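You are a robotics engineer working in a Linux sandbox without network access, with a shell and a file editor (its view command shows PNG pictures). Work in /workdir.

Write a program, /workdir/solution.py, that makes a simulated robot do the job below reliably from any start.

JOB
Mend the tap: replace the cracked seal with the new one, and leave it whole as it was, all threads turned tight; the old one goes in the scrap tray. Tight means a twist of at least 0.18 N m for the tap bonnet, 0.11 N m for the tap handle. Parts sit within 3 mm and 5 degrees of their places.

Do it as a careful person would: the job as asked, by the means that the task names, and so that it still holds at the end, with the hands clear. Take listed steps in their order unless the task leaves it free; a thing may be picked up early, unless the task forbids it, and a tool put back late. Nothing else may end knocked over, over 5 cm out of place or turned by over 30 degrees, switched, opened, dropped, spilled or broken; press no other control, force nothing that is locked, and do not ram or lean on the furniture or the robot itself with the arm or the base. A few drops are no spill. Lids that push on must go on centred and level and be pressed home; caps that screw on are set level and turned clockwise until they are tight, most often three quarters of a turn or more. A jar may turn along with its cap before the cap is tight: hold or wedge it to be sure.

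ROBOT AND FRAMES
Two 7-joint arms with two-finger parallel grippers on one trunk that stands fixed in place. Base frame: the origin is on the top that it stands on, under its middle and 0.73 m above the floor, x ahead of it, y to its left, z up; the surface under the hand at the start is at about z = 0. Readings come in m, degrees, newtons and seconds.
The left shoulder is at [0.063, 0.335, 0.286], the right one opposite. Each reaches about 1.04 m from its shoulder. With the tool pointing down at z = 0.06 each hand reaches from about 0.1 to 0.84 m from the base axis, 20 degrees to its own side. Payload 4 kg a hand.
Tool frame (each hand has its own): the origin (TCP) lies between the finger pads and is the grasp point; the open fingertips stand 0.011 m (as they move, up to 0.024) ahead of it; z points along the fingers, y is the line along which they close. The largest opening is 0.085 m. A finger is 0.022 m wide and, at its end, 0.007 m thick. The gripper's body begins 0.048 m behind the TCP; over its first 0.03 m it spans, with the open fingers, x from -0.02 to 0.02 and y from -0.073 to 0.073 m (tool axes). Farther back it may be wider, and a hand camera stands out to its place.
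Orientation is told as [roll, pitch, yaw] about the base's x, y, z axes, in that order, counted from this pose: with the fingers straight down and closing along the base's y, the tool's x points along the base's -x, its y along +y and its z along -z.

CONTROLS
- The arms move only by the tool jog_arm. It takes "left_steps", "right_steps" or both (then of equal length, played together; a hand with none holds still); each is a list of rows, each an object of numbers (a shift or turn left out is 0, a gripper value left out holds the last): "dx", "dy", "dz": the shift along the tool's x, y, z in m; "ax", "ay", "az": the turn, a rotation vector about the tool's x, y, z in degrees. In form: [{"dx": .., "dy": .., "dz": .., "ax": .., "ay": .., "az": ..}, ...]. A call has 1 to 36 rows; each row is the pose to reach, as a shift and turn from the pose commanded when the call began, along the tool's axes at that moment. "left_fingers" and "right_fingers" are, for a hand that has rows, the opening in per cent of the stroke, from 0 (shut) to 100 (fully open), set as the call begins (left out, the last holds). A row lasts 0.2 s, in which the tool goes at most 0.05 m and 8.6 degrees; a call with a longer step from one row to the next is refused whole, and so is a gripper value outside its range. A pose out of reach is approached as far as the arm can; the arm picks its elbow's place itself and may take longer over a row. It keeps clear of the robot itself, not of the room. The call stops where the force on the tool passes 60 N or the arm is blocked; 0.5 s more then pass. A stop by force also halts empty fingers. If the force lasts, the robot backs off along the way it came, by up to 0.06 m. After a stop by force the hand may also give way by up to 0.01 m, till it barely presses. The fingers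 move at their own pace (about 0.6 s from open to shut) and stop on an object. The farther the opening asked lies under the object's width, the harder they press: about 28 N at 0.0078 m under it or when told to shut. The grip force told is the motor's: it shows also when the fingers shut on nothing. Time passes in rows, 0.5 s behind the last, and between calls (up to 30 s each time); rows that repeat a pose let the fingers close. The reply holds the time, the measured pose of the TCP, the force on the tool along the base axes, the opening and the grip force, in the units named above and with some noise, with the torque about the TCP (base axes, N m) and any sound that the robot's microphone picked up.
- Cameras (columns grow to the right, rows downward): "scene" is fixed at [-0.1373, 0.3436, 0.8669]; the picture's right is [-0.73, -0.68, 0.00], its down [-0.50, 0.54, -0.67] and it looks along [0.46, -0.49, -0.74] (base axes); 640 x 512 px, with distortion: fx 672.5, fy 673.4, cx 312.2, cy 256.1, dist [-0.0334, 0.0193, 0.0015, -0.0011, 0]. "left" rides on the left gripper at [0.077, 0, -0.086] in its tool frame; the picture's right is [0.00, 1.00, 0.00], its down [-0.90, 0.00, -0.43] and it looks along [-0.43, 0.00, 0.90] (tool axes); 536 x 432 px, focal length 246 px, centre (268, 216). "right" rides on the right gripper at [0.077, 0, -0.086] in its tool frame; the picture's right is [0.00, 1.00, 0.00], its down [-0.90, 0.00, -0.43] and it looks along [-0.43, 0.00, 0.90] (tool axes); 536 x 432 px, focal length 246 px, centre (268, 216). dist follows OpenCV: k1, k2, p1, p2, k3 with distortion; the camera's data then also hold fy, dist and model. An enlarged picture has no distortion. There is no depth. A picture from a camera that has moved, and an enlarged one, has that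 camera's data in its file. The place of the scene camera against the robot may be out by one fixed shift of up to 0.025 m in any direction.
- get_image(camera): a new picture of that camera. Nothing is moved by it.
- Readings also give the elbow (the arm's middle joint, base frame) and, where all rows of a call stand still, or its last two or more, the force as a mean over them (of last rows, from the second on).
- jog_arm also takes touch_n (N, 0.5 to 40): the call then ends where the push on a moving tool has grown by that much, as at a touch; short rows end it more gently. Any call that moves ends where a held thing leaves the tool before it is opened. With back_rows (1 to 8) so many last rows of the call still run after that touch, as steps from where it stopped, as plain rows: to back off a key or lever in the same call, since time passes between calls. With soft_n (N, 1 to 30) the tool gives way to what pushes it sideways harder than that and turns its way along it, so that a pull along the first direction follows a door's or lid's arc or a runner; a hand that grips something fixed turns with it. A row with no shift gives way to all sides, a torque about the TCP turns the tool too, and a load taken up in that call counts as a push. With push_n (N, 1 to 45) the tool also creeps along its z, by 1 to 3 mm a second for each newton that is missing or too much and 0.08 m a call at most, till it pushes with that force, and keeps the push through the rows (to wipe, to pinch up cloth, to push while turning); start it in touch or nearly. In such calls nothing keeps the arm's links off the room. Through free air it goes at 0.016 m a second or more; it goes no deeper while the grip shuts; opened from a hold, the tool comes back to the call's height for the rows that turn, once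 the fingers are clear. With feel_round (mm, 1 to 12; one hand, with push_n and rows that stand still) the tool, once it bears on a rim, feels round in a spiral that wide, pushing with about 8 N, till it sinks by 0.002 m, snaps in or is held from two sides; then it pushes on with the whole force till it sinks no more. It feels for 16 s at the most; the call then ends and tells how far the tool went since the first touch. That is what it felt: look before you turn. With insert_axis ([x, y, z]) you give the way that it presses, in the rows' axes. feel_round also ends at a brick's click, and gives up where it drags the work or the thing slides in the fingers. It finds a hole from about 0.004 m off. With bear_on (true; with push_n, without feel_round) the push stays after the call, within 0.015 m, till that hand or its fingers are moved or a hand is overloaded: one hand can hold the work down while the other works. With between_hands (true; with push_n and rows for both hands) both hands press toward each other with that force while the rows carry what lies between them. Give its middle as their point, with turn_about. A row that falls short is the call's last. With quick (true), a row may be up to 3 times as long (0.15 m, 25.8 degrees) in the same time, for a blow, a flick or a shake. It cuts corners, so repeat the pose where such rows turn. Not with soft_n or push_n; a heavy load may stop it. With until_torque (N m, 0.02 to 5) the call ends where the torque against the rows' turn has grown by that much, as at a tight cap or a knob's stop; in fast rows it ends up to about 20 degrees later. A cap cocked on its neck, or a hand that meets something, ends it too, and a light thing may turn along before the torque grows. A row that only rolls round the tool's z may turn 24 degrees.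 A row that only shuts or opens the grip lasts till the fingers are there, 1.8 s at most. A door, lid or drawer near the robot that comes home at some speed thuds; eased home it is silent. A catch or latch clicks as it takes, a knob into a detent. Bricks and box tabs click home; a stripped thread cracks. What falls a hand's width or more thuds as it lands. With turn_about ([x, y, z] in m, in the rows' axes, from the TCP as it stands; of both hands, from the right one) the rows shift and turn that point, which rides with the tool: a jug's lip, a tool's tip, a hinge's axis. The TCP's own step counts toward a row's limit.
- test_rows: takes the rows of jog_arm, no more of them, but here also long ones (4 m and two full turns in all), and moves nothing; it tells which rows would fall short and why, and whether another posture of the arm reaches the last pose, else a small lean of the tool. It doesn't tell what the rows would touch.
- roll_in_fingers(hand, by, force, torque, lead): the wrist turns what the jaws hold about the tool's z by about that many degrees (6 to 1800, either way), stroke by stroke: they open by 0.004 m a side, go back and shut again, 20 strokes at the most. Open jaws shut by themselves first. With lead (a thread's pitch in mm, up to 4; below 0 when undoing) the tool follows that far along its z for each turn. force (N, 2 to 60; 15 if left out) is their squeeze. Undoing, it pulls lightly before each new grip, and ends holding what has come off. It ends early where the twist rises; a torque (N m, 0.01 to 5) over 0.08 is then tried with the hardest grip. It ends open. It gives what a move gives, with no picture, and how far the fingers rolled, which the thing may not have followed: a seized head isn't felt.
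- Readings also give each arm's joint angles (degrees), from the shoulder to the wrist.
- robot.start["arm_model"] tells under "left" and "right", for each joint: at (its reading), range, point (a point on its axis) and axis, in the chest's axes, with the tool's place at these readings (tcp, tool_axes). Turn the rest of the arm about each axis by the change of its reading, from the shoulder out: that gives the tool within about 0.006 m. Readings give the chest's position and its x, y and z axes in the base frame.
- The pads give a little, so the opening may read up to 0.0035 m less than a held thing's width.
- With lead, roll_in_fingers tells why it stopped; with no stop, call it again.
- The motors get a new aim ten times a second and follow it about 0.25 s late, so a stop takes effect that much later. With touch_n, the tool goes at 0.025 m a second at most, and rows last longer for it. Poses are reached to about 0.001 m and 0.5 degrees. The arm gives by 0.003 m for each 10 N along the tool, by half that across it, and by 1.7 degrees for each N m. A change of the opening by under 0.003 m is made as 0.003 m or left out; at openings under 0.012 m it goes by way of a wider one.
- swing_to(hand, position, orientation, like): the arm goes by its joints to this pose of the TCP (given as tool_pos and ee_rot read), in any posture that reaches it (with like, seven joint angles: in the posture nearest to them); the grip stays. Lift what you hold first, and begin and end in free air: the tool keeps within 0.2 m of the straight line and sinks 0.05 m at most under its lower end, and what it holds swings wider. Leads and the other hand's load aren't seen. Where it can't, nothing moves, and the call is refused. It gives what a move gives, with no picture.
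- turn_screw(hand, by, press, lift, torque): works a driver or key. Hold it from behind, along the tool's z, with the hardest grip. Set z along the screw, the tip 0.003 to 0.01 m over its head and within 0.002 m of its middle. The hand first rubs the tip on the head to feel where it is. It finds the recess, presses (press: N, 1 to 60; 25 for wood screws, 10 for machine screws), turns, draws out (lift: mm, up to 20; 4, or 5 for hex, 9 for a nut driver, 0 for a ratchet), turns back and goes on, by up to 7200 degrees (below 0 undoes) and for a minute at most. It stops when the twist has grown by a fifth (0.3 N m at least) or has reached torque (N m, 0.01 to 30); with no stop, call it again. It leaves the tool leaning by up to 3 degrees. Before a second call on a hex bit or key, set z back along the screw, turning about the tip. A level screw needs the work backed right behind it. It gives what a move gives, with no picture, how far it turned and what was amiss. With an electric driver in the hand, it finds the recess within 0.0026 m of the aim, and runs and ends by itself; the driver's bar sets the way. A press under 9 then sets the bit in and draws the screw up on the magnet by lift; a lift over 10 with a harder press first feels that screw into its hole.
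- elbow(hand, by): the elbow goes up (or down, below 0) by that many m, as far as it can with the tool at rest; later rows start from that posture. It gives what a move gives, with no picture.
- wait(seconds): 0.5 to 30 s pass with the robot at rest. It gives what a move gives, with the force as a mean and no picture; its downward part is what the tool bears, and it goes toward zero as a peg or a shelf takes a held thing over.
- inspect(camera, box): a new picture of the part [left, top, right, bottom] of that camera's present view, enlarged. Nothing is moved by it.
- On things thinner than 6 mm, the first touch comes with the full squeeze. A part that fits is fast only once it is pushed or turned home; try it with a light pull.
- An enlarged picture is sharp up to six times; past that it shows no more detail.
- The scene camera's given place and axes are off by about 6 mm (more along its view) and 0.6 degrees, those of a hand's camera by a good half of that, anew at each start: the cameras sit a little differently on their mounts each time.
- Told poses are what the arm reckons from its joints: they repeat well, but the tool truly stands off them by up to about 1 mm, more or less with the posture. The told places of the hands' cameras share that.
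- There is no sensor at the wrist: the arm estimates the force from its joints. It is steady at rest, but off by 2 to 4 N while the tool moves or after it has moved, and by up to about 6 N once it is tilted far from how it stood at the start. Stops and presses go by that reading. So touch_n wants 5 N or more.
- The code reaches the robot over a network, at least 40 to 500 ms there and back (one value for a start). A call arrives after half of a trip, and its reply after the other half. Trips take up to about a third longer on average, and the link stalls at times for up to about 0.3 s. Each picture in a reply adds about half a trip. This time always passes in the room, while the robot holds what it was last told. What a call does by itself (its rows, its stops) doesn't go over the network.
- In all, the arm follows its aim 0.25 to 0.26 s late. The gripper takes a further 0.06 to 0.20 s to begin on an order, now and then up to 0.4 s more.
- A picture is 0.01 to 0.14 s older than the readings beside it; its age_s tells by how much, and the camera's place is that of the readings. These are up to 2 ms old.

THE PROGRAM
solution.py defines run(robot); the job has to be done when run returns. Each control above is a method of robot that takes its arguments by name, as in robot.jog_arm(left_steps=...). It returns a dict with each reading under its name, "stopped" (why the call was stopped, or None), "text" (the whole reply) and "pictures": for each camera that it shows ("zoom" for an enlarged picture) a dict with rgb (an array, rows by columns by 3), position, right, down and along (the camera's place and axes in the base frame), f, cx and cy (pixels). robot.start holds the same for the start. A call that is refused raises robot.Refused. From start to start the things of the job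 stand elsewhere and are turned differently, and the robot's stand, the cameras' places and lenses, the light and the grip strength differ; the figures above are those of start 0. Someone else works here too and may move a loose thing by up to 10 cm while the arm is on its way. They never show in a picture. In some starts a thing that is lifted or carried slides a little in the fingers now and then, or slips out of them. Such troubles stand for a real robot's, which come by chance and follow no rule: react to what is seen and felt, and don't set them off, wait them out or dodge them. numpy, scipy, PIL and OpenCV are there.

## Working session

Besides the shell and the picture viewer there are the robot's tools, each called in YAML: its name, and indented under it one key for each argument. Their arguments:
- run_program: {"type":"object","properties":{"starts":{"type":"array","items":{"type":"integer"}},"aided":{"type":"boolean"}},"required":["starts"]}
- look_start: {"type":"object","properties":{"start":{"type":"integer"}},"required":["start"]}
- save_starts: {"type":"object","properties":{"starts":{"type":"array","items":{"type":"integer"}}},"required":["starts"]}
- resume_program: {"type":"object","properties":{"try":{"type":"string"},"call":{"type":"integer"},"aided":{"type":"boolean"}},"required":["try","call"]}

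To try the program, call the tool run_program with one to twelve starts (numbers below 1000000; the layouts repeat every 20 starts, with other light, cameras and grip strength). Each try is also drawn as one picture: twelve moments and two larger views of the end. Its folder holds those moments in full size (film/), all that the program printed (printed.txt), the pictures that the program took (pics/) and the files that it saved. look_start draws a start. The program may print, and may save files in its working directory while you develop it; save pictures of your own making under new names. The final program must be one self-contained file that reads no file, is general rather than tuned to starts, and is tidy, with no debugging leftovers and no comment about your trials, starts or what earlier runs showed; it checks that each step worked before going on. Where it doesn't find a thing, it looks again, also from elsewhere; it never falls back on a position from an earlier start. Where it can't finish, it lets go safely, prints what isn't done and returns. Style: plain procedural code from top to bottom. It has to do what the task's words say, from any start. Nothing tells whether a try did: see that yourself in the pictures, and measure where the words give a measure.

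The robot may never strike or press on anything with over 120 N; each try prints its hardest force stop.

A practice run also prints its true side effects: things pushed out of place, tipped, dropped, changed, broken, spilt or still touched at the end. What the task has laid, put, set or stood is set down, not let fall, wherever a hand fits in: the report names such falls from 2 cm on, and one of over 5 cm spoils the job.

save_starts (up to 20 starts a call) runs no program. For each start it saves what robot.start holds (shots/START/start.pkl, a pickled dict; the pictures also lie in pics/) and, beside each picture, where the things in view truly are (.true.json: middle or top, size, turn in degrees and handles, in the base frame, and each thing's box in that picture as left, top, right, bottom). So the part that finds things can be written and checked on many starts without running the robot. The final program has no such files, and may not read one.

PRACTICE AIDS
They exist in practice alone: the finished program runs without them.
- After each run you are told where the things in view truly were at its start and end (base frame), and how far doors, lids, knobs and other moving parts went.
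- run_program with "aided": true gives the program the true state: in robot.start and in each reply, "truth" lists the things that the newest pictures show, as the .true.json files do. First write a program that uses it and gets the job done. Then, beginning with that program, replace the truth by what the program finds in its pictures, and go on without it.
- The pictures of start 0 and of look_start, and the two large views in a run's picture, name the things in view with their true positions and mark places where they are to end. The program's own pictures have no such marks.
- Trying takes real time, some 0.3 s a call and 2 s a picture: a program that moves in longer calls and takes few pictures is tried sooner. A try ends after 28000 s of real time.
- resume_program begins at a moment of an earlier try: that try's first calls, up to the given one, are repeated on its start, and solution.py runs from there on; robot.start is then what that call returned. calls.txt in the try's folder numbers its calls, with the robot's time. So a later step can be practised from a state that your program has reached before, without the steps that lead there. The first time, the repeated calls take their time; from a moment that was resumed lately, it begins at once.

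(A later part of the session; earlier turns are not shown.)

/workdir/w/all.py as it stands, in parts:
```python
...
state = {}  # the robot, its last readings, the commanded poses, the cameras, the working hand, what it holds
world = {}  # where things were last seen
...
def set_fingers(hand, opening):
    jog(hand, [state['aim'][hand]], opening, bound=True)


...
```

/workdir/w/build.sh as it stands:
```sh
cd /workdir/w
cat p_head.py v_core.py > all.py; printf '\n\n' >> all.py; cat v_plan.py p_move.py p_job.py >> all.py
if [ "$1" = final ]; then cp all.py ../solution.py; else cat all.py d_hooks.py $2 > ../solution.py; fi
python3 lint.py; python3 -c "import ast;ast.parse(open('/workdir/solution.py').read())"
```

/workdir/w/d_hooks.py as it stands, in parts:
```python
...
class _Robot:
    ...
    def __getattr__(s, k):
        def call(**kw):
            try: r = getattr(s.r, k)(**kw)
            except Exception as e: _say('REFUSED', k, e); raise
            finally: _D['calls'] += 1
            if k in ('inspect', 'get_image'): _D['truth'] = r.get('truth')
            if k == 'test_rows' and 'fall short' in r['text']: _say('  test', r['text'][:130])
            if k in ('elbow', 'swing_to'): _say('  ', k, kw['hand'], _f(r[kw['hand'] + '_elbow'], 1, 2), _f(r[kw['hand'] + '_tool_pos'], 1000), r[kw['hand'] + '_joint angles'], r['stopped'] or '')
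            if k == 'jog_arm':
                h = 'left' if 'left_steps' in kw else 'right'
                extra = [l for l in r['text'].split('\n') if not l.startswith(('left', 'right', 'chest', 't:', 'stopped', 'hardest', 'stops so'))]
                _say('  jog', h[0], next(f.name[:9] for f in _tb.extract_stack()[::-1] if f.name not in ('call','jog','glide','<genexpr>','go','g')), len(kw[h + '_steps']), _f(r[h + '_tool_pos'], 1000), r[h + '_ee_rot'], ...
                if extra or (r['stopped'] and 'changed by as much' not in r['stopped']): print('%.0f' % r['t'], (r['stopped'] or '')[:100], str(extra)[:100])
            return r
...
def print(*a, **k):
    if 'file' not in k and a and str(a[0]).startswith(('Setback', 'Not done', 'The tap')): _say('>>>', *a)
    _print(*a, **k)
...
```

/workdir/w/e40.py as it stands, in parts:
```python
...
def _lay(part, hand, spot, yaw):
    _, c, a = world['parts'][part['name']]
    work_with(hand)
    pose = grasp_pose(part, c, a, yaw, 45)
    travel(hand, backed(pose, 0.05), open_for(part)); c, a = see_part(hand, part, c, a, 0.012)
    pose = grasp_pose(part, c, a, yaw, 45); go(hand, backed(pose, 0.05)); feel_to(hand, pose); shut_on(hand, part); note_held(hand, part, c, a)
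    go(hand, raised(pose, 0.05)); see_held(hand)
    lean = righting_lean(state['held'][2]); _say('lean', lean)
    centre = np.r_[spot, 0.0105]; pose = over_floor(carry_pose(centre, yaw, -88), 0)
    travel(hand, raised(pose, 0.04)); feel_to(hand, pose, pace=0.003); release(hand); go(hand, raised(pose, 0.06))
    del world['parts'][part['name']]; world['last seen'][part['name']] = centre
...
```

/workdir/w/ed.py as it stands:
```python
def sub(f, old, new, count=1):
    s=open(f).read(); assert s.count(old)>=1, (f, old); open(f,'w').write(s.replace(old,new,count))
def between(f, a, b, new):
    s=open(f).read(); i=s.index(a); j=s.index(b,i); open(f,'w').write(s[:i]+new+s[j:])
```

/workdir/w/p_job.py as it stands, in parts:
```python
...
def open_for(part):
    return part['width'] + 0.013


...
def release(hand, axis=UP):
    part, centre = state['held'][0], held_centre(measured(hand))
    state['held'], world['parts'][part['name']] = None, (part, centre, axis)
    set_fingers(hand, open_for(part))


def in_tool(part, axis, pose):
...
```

```bash
cd /workdir; grep -v -E "  jog" runs/042_start78/log.txt | cut -c1-200 | head -130
```

```text
 271.6 #136 STEP ['cracked seal']
 271.6 #136 scrap ['cracked seal']
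 271.6 #136 pick_up ['cracked seal']
 271.6 #137 plan right [320.0, 81.0, 112.0] [0.0, 0.0, 0.0] cost 1.1
 274.8 #139 see cracked seal match 0.79 [319.4, 81.2, 91.6] [0.0, 0.0, 1.0] moved [-0.7, 0.1, 0.1] err None 001_see_cracked_seal
 278.4 #142 see cracked seal match 0.70 [319.0, 81.2, 91.7] [0.01, -0.0, 1.0] moved [-0.4, -0.0, 0.2] err None 002_see_cracked_seal
 284.2 #147 held cracked seal match 0.87 [0.1, 0.3, 19.5] [0.1, 3.1] was [-0.1, -0.0, 20.6] [-0.5, -0.0] err None 003_held_cracked_seal
 284.2 #148 plan right [333.0, -163.0, 29.0] [0.0, 0.1, -45.0] cost 0.6
 289.1 #150 held cracked seal match 0.82 [0.1, -0.0, 19.2] [0.1, 3.1] was [0.1, 0.3, 19.5] [0.1, 3.1] err None 004_held_cracked_seal
 290.2 #152 wide 005_wide_right
 290.2 #152 in_tray False [333.5, -162.6, 9.5]
 290.2 #152 find_tray []
 292.9 #154 wide 006_wide_right
 296.6 #156 wide 007_wide_left
 298.2 #158 wide 008_wide_right
 299.9 #160 wide 009_wide_left
 304.5 #162 plan right [306.0, -245.0, 30.0] [0.0, 10.1, -45.0] cost 2.8
 307.2 #164 held cracked seal match 0.94 [0.3, 0.2, 19.0] [0.1, 3.0] was [0.1, -0.0, 19.2] [0.1, 3.1] err None 010_held_cracked_seal
 308.3 #166 wide 011_wide_right
 308.3 #166 in_tray True [303.7, -242.8, 9.5]
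 316.6 #170 see cracked seal match 0.95 [303.8, -242.2, 9.6] [-0.0, 0.0, 1.0] moved [0.1, 0.6, 0.1] err None 012_see_cracked_seal
 316.6 #171 wide 013_wide_right
 316.6 #171 in_tray True [303.8, -242.2, 9.6]
 326.7 #178 see new seal match 0.97 [342.7, 264.5, 5.5] [0.0, 0.0, 1.0] moved [-1.4, 1.2, 0.0] err None 014_see_new_seal
 332.4 #183 held new seal match 0.62 [-7.1, 0.8, 30.9] [29.5, 0.6] was [-4.5, 0.0, 24.8] [40.4, -0.0] err None 015_held_new_seal
 332.4 #183 lean 31.02416845910524
 345.0 #192 STEP ['new seal']
 345.0 #192 look_for ['new seal']
 352.0 #198 wide 016_wide_left
 355.9 #200 wide 017_wide_right
 357.5 #202 wide 018_wide_left
 359.2 #204 wide 019_wide_right
 359.2 #204 peaks [([348.0, 242.0], 0.51), ([254.0, 200.0], 0.25), ([-44.0, 344.0], 0.14), ([236.0, 224.0], 0.1)]
 359.2 #204 identify ['new seal']
 363.8 #206 plan left [346.0, 248.0, 130.0] [0.0, 0.0, 30.0] cost 1.0
 366.3 #208 see new seal match 0.99 [345.8, 247.9, 5.5] [-0.0, -0.0, 1.0] moved [0.0, 0.2, 0.0] err None 020_see_new_seal
 366.3 #208 see new seal match 0.35 [342.2, 245.7, 10.5] [0.86, 0.51, -0.0] moved [-3.7, -2.0, 0.0] err None 021_see_new_seal
 366.3 #208 see new seal match 0.98 [345.8, 247.9, 5.7] [-0.01, -0.01, 1.0] moved [-0.0, -0.0, 0.1] err None 022_see_new_seal
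 366.3 #209 plan left [346.0, 248.0, 130.0] [0.0, 0.0, 60.0] cost 0.4
 369.4 #211 see new seal match 1.00 [345.1, 247.7, 5.5] [-0.0, -0.0, 1.0] moved [-0.7, 0.1, -0.0] err None 023_see_new_seal
 369.4 #211 see new seal match 0.43 [347.4, 242.8, 10.5] [-0.52, 0.85, 0.0] moved [1.6, -4.8, -0.0] err None 024_see_new_seal
 369.4 #211 see new seal match 0.99 [345.1, 247.8, 5.5] [-0.0, -0.01, 1.0] moved [0.0, 0.0, -0.0] err None 025_see_new_seal
 369.4 #212 plan left [346.0, 248.0, 130.0] [0.0, 0.0, 120.0] cost 0.8
 373.1 #214 see new seal match 0.98 [344.2, 246.8, 5.5] [0.0, -0.0, 1.0] moved [-1.6, -0.8, -0.0] err None 026_see_new_seal
 373.1 #214 see new seal match 0.43 [349.5, 246.2, 10.5] [1.0, -0.02, -0.0] moved [3.7, -1.4, -0.0] err None 027_see_new_seal
 373.1 #214 see new seal match 0.98 [344.1, 246.9, 5.3] [0.01, -0.01, 1.0] moved [-0.0, 0.1, -0.2] err None 028_see_new_seal
 373.1 #214 see new seal match 0.98 [345.8, 247.9, 5.5] [-0.0, -0.0, 1.0] moved [0.0, 0.0, 0.0] err None 029_see_new_seal
 373.1 #214 see new seal match 1.00 [345.1, 247.8, 5.5] [-0.0, -0.0, 1.0] moved [-0.7, -0.2, -0.0] err None 030_see_new_seal
 373.1 #214 see new seal match 0.98 [344.2, 246.8, 5.5] [0.0, -0.0, 1.0] moved [-1.7, -1.1, -0.0] err None 031_see_new_seal
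 373.1 #214 see new seal match 0.98 [345.8, 247.9, 5.5] [-0.0, -0.0, 1.0] moved [0.7, 0.2, 0.0] err None 032_see_new_seal
 373.1 #214 see new seal match 1.00 [345.1, 247.8, 5.5] [-0.0, -0.01, 1.0] moved [0.0, 0.0, -0.0] err None 033_see_new_seal
 373.1 #214 see new seal match 0.99 [344.2, 246.8, 5.5] [0.0, -0.0, 1.0] moved [-0.9, -0.9, -0.0] err None 034_see_new_seal
 373.1 #214 see new seal match 0.98 [345.8, 247.9, 5.5] [-0.0, -0.0, 1.0] moved [1.7, 1.1, 0.0] err None 035_see_new_seal
 373.1 #214 see new seal match 0.99 [345.1, 247.8, 5.5] [0.0, -0.01, 1.0] moved [0.9, 0.9, 0.0] err None 036_see_new_seal
 373.1 #214 see new seal match 0.98 [344.2, 246.8, 5.5] [0.0, -0.0, 1.0] moved [-0.0, 0.0, -0.0] err None 037_see_new_seal
 373.1 #214 slip_on ['new seal']
 373.1 #214 put_on_stud ['new seal']
 373.1 #214 pick_up ['new seal']
 377.9 #216 plan right [345.0, 248.0, 26.0] [0.0, 0.0, 0.0] cost 0.0
 383.9 #218 see new seal match 0.99 [344.6, 247.8, 5.5] [-0.0, 0.0, 1.0] moved [-0.5, 0.1, -0.0] err None 038_see_new_seal
 387.5 #221 see new seal match 0.85 [343.9, 247.8, 5.5] [0.0, 0.0, 1.0] moved [-0.7, -0.0, -0.0] err None 039_see_new_seal
 392.5 #226 held new seal match 0.84 [-3.2, 0.6, 23.6] [-0.2, 0.1] was [-0.4, 0.0, 20.9] [-0.1, 0.1] err None 040_held_new_seal
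 392.5 #227 plan right [316.0, 80.0, 115.0] [0.0, -0.2, 0.0] cost 0.5
 395.6 #229 held new seal match 0.86 [-3.0, 0.3, 23.8] [-0.2, 0.0] was [-3.2, 0.6, 23.6] [-0.2, 0.1] err None 041_held_new_seal
 403.2 #233 check_seated ['right', 'new seal']
 405.1 #236 stud new seal match 0.82 over seat [-1.0, 0.2, -0.8] err None 042_stud_new_seal
 405.1 #236 free_the_hand []
```

```bash
cd /workdir; sed -n '/#178 see new/,/STEP ..new/p' runs/042_start78/log.txt | cut -c1-260
```

```text
 326.7 #178 see new seal match 0.97 [342.7, 264.5, 5.5] [0.0, 0.0, 1.0] moved [-1.4, 1.2, 0.0] err None 014_see_new_seal
 326.7 #179   jog l _lay 2 [368.1, 308.0, 62.1] [-0.1, 44.9, 59.9] F [-0.9, 1.4, 0.0] Tz 0.2 w 33.2 0.2 el 0.56  
 327.8 #180   jog l feel_to 10 [350.1, 276.8, 26.2] [-0.1, 45.0, 60.0] F [0.8, 2.2, 1.3] Tz 0.16 w 33.2 0.1 el 0.54  
 330.3 #181   jog l set_finge 1 [350.1, 276.8, 26.2] [-0.1, 45.0, 60.0] F [1.3, 2.3, 0.6] Tz 0.16 w 18.8 8.9 el 0.54  
 331.2 #182   jog l _lay 3 [350.3, 277.7, 77.3] [-0.1, 44.9, 60.0] F [0.2, 2.4, 3.2] Tz 0.28 w 18.8 8.4 el 0.58  
 332.4 #183 held new seal match 0.62 [-7.1, 0.8, 30.9] [29.5, 0.6] was [-4.5, 0.0, 24.8] [40.4, -0.0] err None 015_held_new_seal
 332.4 #183 lean 31.02416845910524
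 332.4 #184   jog l travel 4 [350.5, 277.7, 182.6] [-0.4, 38.4, 59.5] F [2.4, -0.1, 1.7] Tz -0.25 w 18.8 8.7 el 0.66  
 334.5 #185   jog l travel 4 [350.1, 277.2, 181.6] [0.0, 11.9, 60.1] F [-0.2, 1.2, 1.7] Tz 0.13 w 18.8 8.3 el 0.7  
 335.8 #186   jog l travel 4 [346.2, 244.0, 182.4] [0.2, -11.8, 60.1] F [0.7, 1.7, 1.0] Tz -0.13 w 18.8 8.9 el 0.7  
 337.2 #187   jog l travel 4 [345.9, 243.8, 182.8] [-0.1, -41.9, 60.1] F [-2.2, 1.5, -0.2] Tz -0.47 w 18.8 8.4 el 0.68  
 338.6 #188   jog l travel 4 [345.6, 244.1, 101.7] [0.0, -57.4, 60.0] F [-2.3, 0.5, 0.0] Tz -0.37 w 18.8 8.5 el 0.58  
 340.0 #189   jog l travel 2 [345.4, 243.5, 62.3] [-0.1, -57.2, 59.9] F [-1.1, 2.4, -0.3] Tz -0.41 w 18.8 8.5 el 0.54  
 340.9 #190   jog l feel_to 14 [345.8, 243.8, 48.7] [-0.5, -56.9, 60.3] F [-1.8, 2.4, 0.5] Tz -0.36 w 18.8 8.7 el 0.53 stopped in row 7 (left hand): the force on the tool changed by as much as was asked; the commanded pose now lies on the row's line, as far al
 342.9 #191   jog l set_finge 1 [345.8, 243.8, 48.6] [0.4, -56.8, 59.6] F [0.0, 1.8, 1.0] Tz -0.26 w 33.6 0.0 el 0.53  
 344.0 #192   jog l _lay 2 [346.0, 244.3, 82.6] [0.5, -57.0, 59.8] F [-1.1, 1.6, -0.8] Tz -0.46 w 33.6 0.1 el 0.56  
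 345.0 #192 STEP ['new seal']
```

```bash
cd /workdir/w; sed -i 's/yaw, 45)/yaw, -35)/g; s/yaw, -88)/yaw, 86)/; /world\[.tray.\] = world/d' e40.py; sed -i "s/ck_135/ck_157/; /print('scrap'/d" e40.py; sh build.sh x e40.py; cat e40.py | tail -8
```

```text
undefined set() unused {None} long [] lines 1517
    travel(hand, raised(pose, 0.04)); feel_to(hand, pose, pace=0.003); release(hand); go(hand, raised(pose, 0.06))
    del world['parts'][part['name']]; world['last seen'][part['name']] = centre
def run(robot):
    try:
        _resume(robot, '/workdir/runs/041_start78/ck_157.pkl')
        _lay(NEW_SEAL, 'left', (0.36, 0.27), 60)
        print('new', attempt(slip_on, NEW_SEAL)); withdraw()
    except Exception: _say(_tb.format_exc()); print(_tb.format_exc()[-900:])
```

resume_program:
  try: "041_start78"
  call: 157

```text
start 78: the program ran to its end; ended at 436 s after 103 calls; force stops 0; side effects: none; picture: runs/043_start78/film.png
truly, at the start (base frame, m): new seal middle [0.344, 0.264, 0.006], turned -58.0 degrees; tap bonnet middle [0.32, 0.08, 0.089], turned -90.0 degrees; tap handle middle [0.32, 0.08, 0.154], turned -90.0 degrees; drip scrap top [0.303, -0.243, 0.004], turned -125.0 degrees; leaflet middle [0.59, -0.26, 0.133], turned -81.0 degrees; scrap tray middle [0.303, -0.243, 0.013], turned -125.0 degrees; handle rest middle [0.204, 0.047, 0.017], turned -124.0 degrees
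truly, at the end (base frame, m): new seal middle [0.32, 0.08, 0.092], turned -60.0 degrees; tap bonnet middle [0.321, -0.075, 0.012], turned -118.0 degrees; tap handle middle [0.228, 0.192, 0.04], turned -90.0 degrees; cracked seal middle [0.305, -0.243, 0.01], turned -120.0 degrees; drip scrap top [0.303, -0.244, 0.004], turned -125.0 degrees
new True
```

```bash
cd /workdir; grep -v -E "  jog" runs/043_start78/log.txt | cut -c1-200 | head -130
```

```text
 313.1 #165 see new seal match 0.77 [343.1, 265.2, 5.6] [0.0, 0.0, 1.0] moved [-1.1, 1.9, 0.1] err None 001_see_new_seal
 319.0 #170 held new seal match 0.68 [3.0, 1.2, 23.6] [-33.5, 0.2] was [3.5, 0.0, 25.7] [-33.1, -0.1] err None 002_held_new_seal
 319.0 #170 lean -35.835805819505005
 331.8 #178 STEP ['new seal']
 331.8 #178 look_for ['new seal']
 338.0 #184 wide 003_wide_left
 341.8 #186 wide 004_wide_right
 343.5 #188 wide 005_wide_left
 345.3 #190 wide 006_wide_right
 345.3 #190 peaks [([368.0, 268.0], 0.66), ([254.0, 196.0], 0.24), ([-38.0, 360.0], 0.15), ([238.0, 222.0], 0.1)]
 345.3 #190 identify ['new seal']
 349.6 #192 plan left [366.0, 266.0, 130.0] [0.0, 0.0, 45.0] cost 1.4
 352.0 #194 see new seal match 0.23 [367.3, 268.6, 5.5] [-0.0, -0.0, 1.0] moved [0.9, 2.4, -0.0] err None 007_see_new_seal
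 352.0 #194 see new seal match 0.80 [365.5, 266.1, 10.5] [0.5, 0.86, -0.0] moved [-0.8, -0.1, 0.0] err None 008_see_new_seal
 352.0 #194 see new seal match 0.78 [363.6, 264.5, 17.8] [0.5, 0.86, -0.01] moved [-1.9, -1.6, 7.3] err None 009_see_new_seal
 352.0 #195 plan left [366.0, 266.0, 130.0] [0.0, 0.0, 60.0] cost 0.4
 354.6 #197 see new seal match 0.22 [365.3, 265.9, 5.5] [0.0, -0.0, 1.0] moved [-1.1, -0.3, -0.0] err None 010_see_new_seal
 354.6 #197 see new seal match 0.80 [365.5, 266.1, 10.5] [0.5, 0.86, -0.0] moved [-0.8, -0.0, 0.0] err None 011_see_new_seal
 354.6 #197 see new seal match 0.86 [364.1, 264.0, 17.9] [0.51, 0.86, -0.01] moved [-1.4, -2.1, 7.4] err None 012_see_new_seal
 354.6 #198 plan left [366.0, 266.0, 130.0] [0.0, 0.0, 120.0] cost 0.8
 358.4 #200 see new seal match 0.25 [365.7, 266.2, 5.5] [0.0, -0.0, 1.0] moved [-0.6, 0.1, -0.0] err None 013_see_new_seal
 358.4 #200 see new seal match 0.58 [364.6, 264.5, 10.5] [0.51, 0.86, 0.01] moved [-1.8, -1.7, -0.0] err None 014_see_new_seal
 358.4 #200 see new seal match 0.63 [364.2, 265.2, 8.2] [0.5, 0.86, 0.02] moved [-0.4, 0.7, -2.3] err None 015_see_new_seal
 358.4 #200 see new seal match 0.78 [365.5, 266.1, 10.5] [0.5, 0.86, -0.0] moved [-0.0, 0.0, 0.0] err None 016_see_new_seal
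 358.4 #200 see new seal match 0.80 [365.5, 266.1, 10.5] [0.5, 0.86, -0.0] moved [-0.0, 0.1, 0.0] err None 017_see_new_seal
 358.4 #200 see new seal match 0.55 [364.9, 264.4, 10.5] [0.48, 0.88, 0.0] moved [-0.6, -1.6, -0.0] err None 018_see_new_seal
 358.4 #200 see new seal match 0.79 [365.5, 266.1, 10.5] [0.5, 0.87, -0.0] moved [-0.0, -0.0, 0.0] err None 019_see_new_seal
 358.4 #200 see new seal match 0.80 [365.5, 266.1, 10.5] [0.5, 0.86, -0.0] moved [-0.0, 0.0, 0.0] err None 020_see_new_seal
 358.4 #200 see new seal match 0.52 [364.9, 264.8, 10.5] [0.5, 0.87, -0.0] moved [-0.6, -1.3, -0.0] err None 021_see_new_seal
 358.4 #200 see new seal match 0.79 [365.5, 266.1, 10.5] [0.5, 0.86, 0.0] moved [0.9, 1.6, 0.0] err None 022_see_new_seal
 358.4 #200 see new seal match 0.76 [365.5, 266.1, 10.5] [0.5, 0.86, 0.0] moved [0.9, 1.6, 0.0] err None 023_see_new_seal
 358.4 #200 see new seal match 0.61 [364.7, 264.5, 10.5] [0.51, 0.86, 0.01] moved [0.1, -0.0, -0.0] err None 024_see_new_seal
 358.4 #200 slip_on ['new seal']
 358.4 #200 put_on_stud ['new seal']
 358.4 #200 pick_up ['new seal']
 358.4 #201 plan left [373.0, 279.0, 25.0] [0.0, 55.0, 59.5] cost 25.3
 365.2 #206    elbow left [0.36, 0.54, 0.5] [394.2, 314.9, 53.4] [-33.8, 59.7, -16.3, 93.4, -18.5, 74.0, 152.6] 
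 366.5 #207 see new seal match 0.76 [365.6, 266.1, 10.5] [0.51, 0.86, -0.0] moved [1.0, 1.6, -0.0] err None 025_see_new_seal
 370.2 #210 see new seal match 0.71 [365.8, 266.0, 10.5] [0.5, 0.86, -0.01] moved [0.3, -0.1, -0.0] err None 026_see_new_seal
 375.1 #215 held new seal match 0.49 [-5.7, 1.0, 29.1] [-26.3, 0.8] was [-1.7, -0.0, 22.4] [-33.2, 0.1] err None 027_held_new_seal
 375.1 #215 put_aside ['left', 'right']
 375.1 #215 peaks [([340.0, 220.0], 0.28), ([232.0, -88.0], 0.25), ([490.0, 26.0], 0.24), ([396.0, -52.0], 0.23), ([392.0, -128.0], 0.22), ([496.0, 104.0], 0.21)]
 375.1 #216 plan left [214.0, -94.0, 29.0] [0.0, -27.3, 15.0] cost 2.6
 387.1 #225 held new seal match 0.74 [0.2, 0.7, 19.5] [-33.6, 0.5] was [-5.7, 1.0, 29.1] [-26.3, 0.8] err None 028_held_new_seal
 388.8 #227 held new seal match 0.73 [-0.0, 0.8, 20.0] [-33.6, 0.2] was [0.2, 0.7, 19.5] [-33.6, 0.5] err None 029_held_new_seal
 395.1 #232 see new seal match 0.73 [234.3, -87.5, 5.6] [0.0, -0.0, 1.0] moved [2.3, 0.5, 0.1] err None 030_see_new_seal
 395.1 #232 pick_up ['new seal']
 404.2 #239 plan right [234.0, -87.0, 27.0] [0.0, 0.0, 0.0] cost 0.0
 408.4 #241 see new seal match 0.98 [233.4, -86.6, 5.7] [-0.0, -0.0, 1.0] moved [-0.9, 0.8, 0.0] err None 031_see_new_seal
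 412.1 #244 see new seal match 0.91 [233.0, -87.0, 5.7] [0.0, -0.0, 1.0] moved [-0.5, -0.3, 0.0] err None 032_see_new_seal
 417.0 #249 held new seal match 0.80 [-0.8, 0.4, 21.6] [-0.4, -0.4] was [1.0, -0.0, 20.8] [-0.4, -0.1] err None 033_held_new_seal
 417.0 #250 plan right [319.0, 81.0, 113.0] [0.0, -0.4, 0.0] cost 0.8
 420.2 #252 held new seal match 0.79 [-0.4, 0.3, 21.3] [-0.4, -0.3] was [-0.8, 0.4, 21.6] [-0.4, -0.4] err None 034_held_new_seal
 426.7 #255 check_seated ['right', 'new seal']
 428.6 #258 stud new seal match 0.83 over seat [-0.5, 0.3, 0.6] err None 035_stud_new_seal
 428.6 #258 free_the_hand []
```

```bash
cd /workdir/w; python3 - <<'EOF'
from ed import sub
sub('p_job.py', """    state['held'], world['parts'][part['name']] = None, (part, centre, axis)
    set_fingers(hand, open_for(part))
""", """    state['held'], world['parts'][part['name']] = None, (part, centre, axis)
    world['last seen'][part['name']] = centre
    set_fingers(hand, open_for(part))
""")
sub('d_hooks.py', "('left', 'right', 'chest',", "('left', 'right', 'head', 'chest',")
sub('d_hooks.py', "'changed by as much' not in r['stopped']", "'changed by as much' not in r['stopped'] and 'torque grew' not in r['stopped']")
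EOF
sh build.sh; df -h /workdir | tail -1; du -sh /workdir/runs
```

```text
undefined set() unused {None} long [] lines 1518
/dev/vda        252G  9.7G   72G  12% /
8.3G	/workdir/runs
```

run_program:
  starts: [80,81,83,84,85,89,90,91,94,95,97,98]
  aided: false

```text
start 80: the program ran to its end; ended at 617 s after 330 calls; force stops 0; side effects: none; picture: runs/044_start80/film.png
truly, at the start (base frame, m): new seal middle [0.259, 0.039, 0.006], turned -177.0 degrees; tap bonnet middle [0.32, 0.13, 0.089], turned -90.0 degrees; tap handle middle [0.32, 0.13, 0.154], turned -90.0 degrees; drip scrap top [0.244, -0.181, 0.004], turned -76.0 degrees; leaflet middle [0.535, -0.191, 0.133], turned -84.0 degrees; handle rest middle [0.338, -0.011, 0.017], turned -69.0 degrees; scrap tray middle [0.244, -0.181, 0.013], turned -76.0 degrees
truly, at the end (base frame, m): tap bonnet middle [0.32, 0.13, 0.089], turned -109.0 degrees; tap handle middle [0.32, 0.13, 0.154], turned -88.0 degrees; cracked seal middle [0.245, -0.18, 0.01], turned -105.0 degrees; drip scrap top [0.244, -0.181, 0.004], turned -76.0 degrees
The tap is mended.

start 81: the program ran to its end; ended at 642 s after 329 calls; force stops 0; side effects: none; picture: runs/044_start81/film.png
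truly, at the start (base frame, m): new seal middle [0.312, 0.233, 0.006], turned -60.0 degrees; tap bonnet middle [0.27, 0.13, 0.089], turned -90.0 degrees; tap handle middle [0.27, 0.13, 0.154], turned -90.0 degrees; drip scrap top [0.258, -0.204, 0.004], turned -56.0 degrees; leaflet middle [0.533, -0.205, 0.133], turned -101.0 degrees; tap spares carton middle [0.56, 0.55, 0.028], turned -98.0 degrees
truly, at the end (base frame, m): tap bonnet middle [0.27, 0.13, 0.089], turned -103.0 degrees; tap handle middle [0.27, 0.13, 0.154], turned -84.0 degrees; cracked seal middle [0.262, -0.203, 0.01], turned -90.0 degrees; drip scrap top [0.258, -0.204, 0.004], turned -56.0 degrees
The tap is mended.

start 83: the program ran to its end; ended at 740 s after 340 calls; force stops 0; side effects: none; picture: runs/044_start83/film.png
truly, at the start (base frame, m): new seal middle [0.355, 0.266, 0.006], turned 22.0 degrees; tap bonnet middle [0.32, 0.13, 0.089], turned -90.0 degrees; tap handle middle [0.32, 0.13, 0.154], turned -90.0 degrees; drip scrap top [0.354, -0.185, 0.004], turned -91.0 degrees; leaflet middle [0.536, -0.224, 0.133], turned -95.0 degrees; handle rest middle [0.329, -0.018, 0.017], turned -101.0 degrees; scrap tray middle [0.354, -0.185, 0.013], turned -91.0 degrees
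truly, at the end (base frame, m): new seal middle [0.32, 0.129, 0.091], turned 15.0 degrees; tap bonnet middle [0.32, 0.13, 0.089], turned -105.0 degrees; tap handle middle [0.32, 0.13, 0.154], turned -85.0 degrees; cracked seal middle [0.354, -0.184, 0.01], turned -120.0 degrees; drip scrap top [0.354, -0.185, 0.004], turned -91.0 degrees
The tap is mended.

start 84: the program ran to its end; ended at 751 s after 358 calls; force stops 0; side effects: none; picture: runs/044_start84/film.png
truly, at the start (base frame, m): new seal middle [0.178, 0.309, 0.006], turned 58.0 degrees; tap bonnet middle [0.27, 0.08, 0.089], turned -90.0 degrees; tap handle middle [0.27, 0.08, 0.154], turned -90.0 degrees; drip scrap top [0.234, -0.219, 0.004], turned -86.0 degrees; leaflet middle [0.503, -0.262, 0.133], turned -99.0 degrees; handle rest middle [0.248, -0.087, 0.017], turned -94.0 degrees
truly, at the end (base frame, m): new seal middle [0.269, 0.08, 0.091], turned -153.0 degrees; tap bonnet middle [0.27, 0.08, 0.089], turned -22.0 degrees; tap handle middle [0.27, 0.08, 0.154], turned -82.0 degrees; cracked seal middle [0.237, -0.219, 0.01], turned -90.0 degrees
Setback: the bonnet is not where it should be.
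The tap is mended.

start 85: the program ran to its end; ended at 658 s after 366 calls; force stops 0; side effects: none; picture: runs/044_start85/film.png
truly, at the start (base frame, m): new seal middle [0.314, 0.225, 0.006], turned 98.0 degrees; tap bonnet middle [0.27, 0.03, 0.089], turned -90.0 degrees; tap handle middle [0.27, 0.03, 0.154], turned -90.0 degrees; drip scrap top [0.27, -0.26, 0.004], turned -102.0 degrees
truly, at the end (base frame, m): tap bonnet middle [0.27, 0.03, 0.089], turned 5.0 degrees; tap handle middle [0.27, 0.03, 0.154], turned -86.0 degrees; cracked seal middle [0.272, -0.258, 0.01], turned -90.0 degrees; drip scrap top [0.27, -0.26, 0.004], turned -102.0 degrees; leaflet middle [0.504, -0.353, 0.133], turned -94.0 degrees
The tap is mended.

start 89: the program ran to its end; ended at 629 s after 332 calls; force stops 0; side effects: none; picture: runs/044_start89/film.png
truly, at the start (base frame, m): new seal middle [0.047, 0.095, 0.006], turned 36.0 degrees; tap bonnet middle [0.17, 0.08, 0.089], turned -90.0 degrees; tap handle middle [0.17, 0.08, 0.154], turned -90.0 degrees; drip scrap top [0.19, -0.242, 0.004], turned -66.0 degrees; leaflet middle [0.409, -0.267, 0.133], turned -88.0 degrees; handle rest middle [0.234, -0.048, 0.017], turned -92.0 degrees; scrap tray middle [0.19, -0.242, 0.013], turned -66.0 degrees; tap spares carton middle [0.46, 0.5, 0.028], turned -98.0 degrees
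truly, at the end (base frame, m): tap bonnet middle [0.17, 0.08, 0.089], turned -96.0 degrees; tap handle middle [0.17, 0.08, 0.154], turned -84.0 degrees; cracked seal middle [0.193, -0.243, 0.01], turned -133.0 degrees; drip scrap top [0.19, -0.242, 0.004], turned -66.0 degrees; tap spares carton middle [0.46, 0.5, 0.028], turned -98.0 degrees
The tap is mended.

start 90: the program ran to its end; ended at 629 s after 333 calls; force stops 0; side effects: none; picture: runs/044_start90/film.png
truly, at the start (base frame, m): new seal middle [0.353, 0.289, 0.006], turned -47.0 degrees; tap bonnet middle [0.27, 0.03, 0.089], turned -90.0 degrees; tap handle middle [0.27, 0.03, 0.154], turned -90.0 degrees; drip scrap top [0.282, -0.272, 0.004], turned -61.0 degrees; leaflet middle [0.502, -0.308, 0.133], turned -90.0 degrees; handle rest middle [0.243, -0.113, 0.017], turned -91.0 degrees
truly, at the end (base frame, m): tap bonnet middle [0.27, 0.03, 0.089], turned 8.0 degrees; tap handle middle [0.27, 0.03, 0.154], turned -85.0 degrees; cracked seal middle [0.284, -0.272, 0.01], turned -65.0 degrees; drip scrap top [0.282, -0.272, 0.004], turned -61.0 degrees
The tap is mended.

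start 91: the program ran to its end; ended at 667 s after 350 calls; force stops 0; side effects: none; picture: runs/044_start91/film.png
truly, at the start (base frame, m): new seal middle [0.153, 0.238, 0.006], turned 155.0 degrees; tap bonnet middle [0.27, 0.13, 0.089], turned -90.0 degrees; tap handle middle [0.27, 0.13, 0.154], turned -90.0 degrees; drip scrap top [0.226, -0.207, 0.004], turned -71.0 degrees; leaflet middle [0.521, -0.218, 0.133], turned -73.0 degrees; tap spares carton middle [0.56, 0.55, 0.028], turned -98.0 degrees
truly, at the end (base frame, m): new seal middle [0.269, 0.13, 0.091], turned 126.0 degrees; tap bonnet middle [0.27, 0.13, 0.089], turned -141.0 degrees; tap handle middle [0.27, 0.13, 0.154], turned -82.0 degrees; cracked seal middle [0.228, -0.207, 0.01], turned -105.0 degrees; drip scrap top [0.226, -0.207, 0.004], turned -71.0 degrees
Setback: the bonnet is not where it should be.
The tap is mended.

start 94: the program ran to its end; ended at 660 s after 348 calls; force stops 0; side effects: none; picture: runs/044_start94/film.png
truly, at the start (base frame, m): new seal middle [0.311, 0.221, 0.006], turned -112.0 degrees; tap bonnet middle [0.17, 0.18, 0.089], turned -90.0 degrees; tap handle middle [0.17, 0.18, 0.154], turned -90.0 degrees; drip scrap top [0.189, -0.107, 0.004], turned -72.0 degrees; leaflet middle [0.481, -0.196, 0.133], turned -87.0 degrees
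truly, at the end (base frame, m): new seal middle [0.17, 0.18, 0.091], turned 21.0 degrees; tap bonnet middle [0.17, 0.18, 0.089], turned -105.0 degrees; tap handle middle [0.17, 0.18, 0.154], turned -87.0 degrees; cracked seal middle [0.189, -0.107, 0.01], turned -89.0 degrees; drip scrap top [0.189, -0.107, 0.004], turned -72.0 degrees; tap spares carton middle [0.46, 0.6, 0.028], turned -98.0 degrees
The tap is mended.

start 95: the program ran to its end; ended at 641 s after 355 calls; force stops 0; side effects: none; picture: runs/044_start95/film.png
truly, at the start (base frame, m): new seal middle [0.312, 0.2, 0.006], turned 49.0 degrees; tap bonnet middle [0.32, 0.08, 0.089], turned -90.0 degrees; tap handle middle [0.32, 0.08, 0.154], turned -90.0 degrees; drip scrap top [0.245, -0.197, 0.004], turned -86.0 degrees; handle rest middle [0.25, -0.041, 0.017], turned -77.0 degrees; leaflet middle [0.565, -0.288, 0.133], turned -83.0 degrees; scrap tray middle [0.245, -0.197, 0.013], turned -86.0 degrees
truly, at the end (base frame, m): new seal middle [0.319, 0.08, 0.091], turned 64.0 degrees; tap bonnet middle [0.32, 0.08, 0.089], turned -53.0 degrees; tap handle middle [0.32, 0.08, 0.154], turned -85.0 degrees; cracked seal middle [0.247, -0.198, 0.01], turned -120.0 degrees; drip scrap top [0.245, -0.197, 0.004], turned -86.0 degrees
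350 stopped in row 9 (right hand): the held thing left the tool; the commanded pose is now the measured  []
Setback: the bonnet has slipped out of the fingers.
The tap is mended.

start 97: the program ran to its end; ended at 704 s after 363 calls; force stops 0; side effects: none; picture: runs/044_start97/film.png
truly, at the start (base frame, m): new seal middle [0.138, 0.263, 0.006], turned 29.0 degrees; tap bonnet middle [0.22, 0.18, 0.089], turned -90.0 degrees; tap handle middle [0.22, 0.18, 0.154], turned -90.0 degrees; drip scrap top [0.246, -0.161, 0.004], turned -70.0 degrees; leaflet middle [0.479, -0.09, 0.133], turned -98.0 degrees; handle rest middle [0.241, 0.014, 0.017], turned -101.0 degrees
truly, at the end (base frame, m): tap bonnet middle [0.22, 0.18, 0.089], turned -113.0 degrees; tap handle middle [0.22, 0.18, 0.154], turned -86.0 degrees; cracked seal middle [0.248, -0.16, 0.01], turned 135.0 degrees; drip scrap top [0.246, -0.161, 0.004], turned -70.0 degrees
The tap is mended.

start 98: the program ran to its end; ended at 710 s after 365 calls; force stops 0; side effects: none; picture: runs/044_start98/film.png
truly, at the start (base frame, m): new seal middle [0.344, 0.264, 0.006], turned -58.0 degrees; tap bonnet middle [0.32, 0.08, 0.089], turned -90.0 degrees; tap handle middle [0.32, 0.08, 0.154], turned -90.0 degrees; drip scrap top [0.303, -0.243, 0.004], turned -125.0 degrees; handle rest middle [0.204, 0.047, 0.017], turned -124.0 degrees
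truly, at the end (base frame, m): new seal middle [0.32, 0.08, 0.091], turned -52.0 degrees; tap bonnet middle [0.32, 0.08, 0.089], turned -102.0 degrees; tap handle middle [0.32, 0.08, 0.154], turned -76.0 degrees; cracked seal middle [0.304, -0.243, 0.01], turned -120.0 degrees; drip scrap top [0.303, -0.243, 0.004], turned -125.0 degrees
Setback: the new seal is not where it should be.
The tap is mended.
```

```bash
cd /workdir; python3 - <<'EOF'
import glob,re
for d in sorted(glob.glob('runs/04[014]_*')):
    out=[];cur=[]
    for l in open(d+'/log.txt'):
        m=re.search(r' twist (-?[\d.]+)',l)
        if m: cur.append(float(m[1]))
        m=re.search(r' stud (bonnet|handle) match ([\d.]+) over seat (\[.*?\])',l)
        if m and cur:
            out.append('%s %s %s %s'%(m[1],[round(cur[i]-cur[i+1],2) for i in range(0,len(cur),2)],m[2],m[3].split(',')[-1][:-1])); cur=[]
    print(d[5:], ' | '.join(out))
EOF
```

```text
040_start102 bonnet [0.43, 0.33] 0.75  -1.4 | handle [0.47, 0.58] 0.89  0.2
040_start60 bonnet [0.1, 0.26] 0.73  -0.9 | handle [0.53, 0.3] 0.87  0.1
040_start61 bonnet [0.1, 0.25] 0.75  -0.5 | handle [0.41, 0.57] 0.87  0.4
040_start63 bonnet [-0.03, 0.43] 0.78  -0.2 | handle [0.89, 0.73] 0.92  0.7
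040_start64 bonnet [0.24, 0.1] 0.74  -0.9 | handle [0.31, 0.66] 0.86  -0.1
040_start65 bonnet [0.07, 0.14, 0.08, -0.12, 0.22, -0.05, 0.13, -0.22, 0.4] 0.77  -1.3 | handle [0.53, 0.33] 0.84  -0.2
040_start69 bonnet [0.05, -0.05, 0.02, -0.01, -0.04, 0.06, -0.28, 0.01, 0.35] 0.77  -1.2 | handle [0.38, 0.62] 0.88  -0.5
040_start70 bonnet [0.22, 0.15, 0.01, -0.14, 0.04, 0.01, -0.25, -0.08, 0.19, 0.03, -0.1, 0.36] 0.81  -0.5 | handle [0.46, 0.6] 0.92  0.4
040_start71 bonnet [0.02, -0.02, 0.03, 0.03, -0.02, -0.01, 0.0, 0.12, 0.23, -0.17, 0.45] 0.76  -1.1 | handle [0.46, 0.36] 0.90  0.1
040_start74 bonnet [0.2, 0.32] 0.75  -1.6 | handle [0.58, 0.44] 0.93  -0.5
040_start75 bonnet [0.2, 0.13, -0.15, -0.11, 0.39] 0.74  -0.5 | handle [0.5, 0.44] 0.92  0.1
040_start88 bonnet [-0.03, 0.19, 0.33] 0.82  -0.8 | handle [0.53, 0.23] 0.87  -0.5
041_start66 bonnet [0.15, 0.4] 0.72  -1.6 | handle [0.48, 0.62] 0.91  -0.5
041_start67 bonnet [0.12, -0.05, 0.72] 0.71  -0.2 | handle [0.82, 0.87] 0.88  0.5
041_start73 bonnet [0.15, 0.17, 0.09, -0.21, 0.35] 0.71  -1.0 | handle [0.55, 0.3] 0.87  0.2
041_start76 bonnet [0.08, 0.02, 0.37] 0.77  -1.6 | handle [0.53, 0.48] 0.86  -0.6
041_start77 bonnet [0.18, 0.1, -0.18, 0.21, 0.18, -0.04, 0.43] 0.79  -1.1 | handle [0.39, 0.42] 0.88  -0.1
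041_start78 bonnet [-0.04, 0.05, -0.03, 0.03, 0.11, 0.16, -0.24, 0.02, 0.39] 0.75  -0.9 | handle [0.64, 0.61] 0.88  0.1
041_start79 bonnet [0.16, 0.03, 0.24] 0.75  -1.3 | handle [0.68, 0.61] 0.88  -0.2
041_start86 bonnet [0.17, 0.21, 0.07, -0.21, 0.29] 0.69  -1.9 | handle [0.34, 0.35] 0.82  -0.6
041_start87 bonnet [0.05, -0.12, 0.06, 0.43] 0.78  -1.3 | handle [0.62, 0.66] 0.87  0.2
041_start92 bonnet [0.03, 0.68] 0.73  -0.4 | handle [0.43, 0.9] 0.90  0.5
041_start93 bonnet [0.17, 0.08, 0.0, -0.1, 0.17, 0.2, 0.08, -0.33, 0.08, 0.07, -0.06, 0.45] 0.68  -1.4 | handle [0.56, 0.65] 0.82  -0.7
041_start96 bonnet [-0.02, -0.09, 0.27] 0.76  -0.5 | handle [0.17, 0.58] 0.83  0.3
044_start80 bonnet [-0.16, 0.42] 0.73  -1.3 | handle [0.83, 0.65] 0.88  -0.3
044_start81 bonnet [0.53, 0.11] 0.69  -1.3 | handle [0.48, 0.45] 0.83  -0.2
044_start83 bonnet [-0.07, -0.14, 0.01, -0.39, 0.26] 0.71  -1.6 | handle [0.37, 0.23] 0.86  -0.5
044_start84 bonnet [0.04, 0.46] 0.71  -2.5 | handle [0.84, 0.74] 0.82  -0.5
044_start85 bonnet [-0.12, 0.19, -0.03, 0.04, 0.22, -0.21, -0.2, 0.45, 0.16] 0.75  -0.7 | handle [0.51, 0.38] 0.90  0.4
044_start89 bonnet [0.29, 0.16] 0.82  -0.9 | handle [0.37, 0.47] 0.90  -0.1
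044_start90 bonnet [0.47, 0.27] 0.80  -1.0 | handle [0.41, 0.23] 0.91  -0.2
044_start91 bonnet [-0.07, 0.38] 0.73  -0.8 | handle [0.68, 0.7] 0.89  -0.3
044_start94 bonnet [0.05, 0.08, 0.11, 0.1, 0.37] 0.62  -1.6 | handle [0.63, 0.4] 0.88  -0.9
044_start95 bonnet [0.09, 0.32] 0.74  -2.3 | handle [0.4, 0.32] 0.85  -1.4
044_start97 bonnet [0.2, -0.01, 0.07, 0.19, 0.0, -0.32, 0.52] 0.75  -1.2 | handle [0.69, 0.55] 0.88  0.1
044_start98 bonnet [0.14, 0.21, -0.04, 0.15, 0.4] 0.67  -1.3 | handle [0.32, 0.48] 0.86  -0.2
```

```bash
cd /workdir; for r in 040_start64 041_start79 041_start96; do grep STEP runs/$r/log.txt | tail -1; grep "plan" runs/$r/log.txt | tail -1; done; cat w/e30a.py | head -3; cd w; (echo "CK='/workdir/runs/040_start64/ck_$(grep STEP ../runs/040_start64/log.txt | tail -1 | sed 's/.*#\([0-9]*\) .*/\1/').pkl'"; cat e30.py) > e30a.py; head -1 e30a.py; sh build.sh x e30a.py
```

```text
 489.9 #239 STEP ['handle']
 505.6 #252 plan right [268.0, 80.0, 185.0] [0.0, -0.3, 20.0] cost 0.5
 538.4 #288 STEP ['handle']
 552.8 #301 plan right [220.0, 80.0, 186.0] [0.0, 0.1, 20.0] cost 0.1
 524.2 #248 STEP ['handle']
 540.7 #261 plan right [171.0, 131.0, 185.0] [0.0, -0.2, 30.0] cost 0.3
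exec(open('/workdir/w/e_lib.py').read()) if False else None
def _resume(robot, path):
    _restore(robot, path); state['readings'] = state['robot'].wait(seconds=0.5); state['aim'] = {k: measured(k) for k in SIDE}
CK='/workdir/runs/040_start64/ck_239.pkl'
undefined set() unused {None} long [] lines 1518
```

resume_program:
  try: "040_start64"
  call: 239
  aided: true

```text
start 64: the program ran to its end; ended at 551 s after 57 calls; force stops 0; side effects: none; picture: runs/045_start64/film.png
truly, at the start (base frame, m): new seal middle [0.178, 0.309, 0.006], turned 58.0 degrees; tap bonnet middle [0.27, 0.08, 0.089], turned -90.0 degrees; tap handle middle [0.27, 0.08, 0.154], turned -90.0 degrees; drip scrap top [0.234, -0.219, 0.004], turned -86.0 degrees; leaflet middle [0.503, -0.262, 0.133], turned -99.0 degrees; handle rest middle [0.248, -0.087, 0.017], turned -94.0 degrees
truly, at the end (base frame, m): new seal middle [0.27, 0.079, 0.091], turned -151.0 degrees; tap bonnet middle [0.27, 0.08, 0.089], turned -97.0 degrees; tap handle middle [0.167, 0.166, 0.04], turned -103.0 degrees; cracked seal middle [0.234, -0.222, 0.01], turned -105.0 degrees; drip scrap top [0.234, -0.219, 0.004], turned -86.0 degrees; handle rest middle [0.248, -0.087, 0.017], turned -94.0 degrees; scrap tray middle [0.234, -0.219, 0.013], turned -86.0 degrees; leaflet middle [0.503, -0.262, 0.133], turned -99.0 degrees
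bonnet zero -0.07 -0.17 0.2:0.06:-102.0 0.8:0.03:-102.0 1.9:-0.10:-102.0 3.0:-0.05:-102.0 4.1:0.03:-102.0 4.9:0.04:-102.0 6.1:-0.06:-102.0 7.1:-0.01:-102.0 8.1:0.01:-102.0 8.8:-0.07:-101.0 9.8:-0.23:-101.0 10.8:-0.31:-101.0 11.6:0.00:-100.0 12.8:-0.21:-99.0 13.8:-0.12:-98.0 14.7:-0.06:-98.0
```

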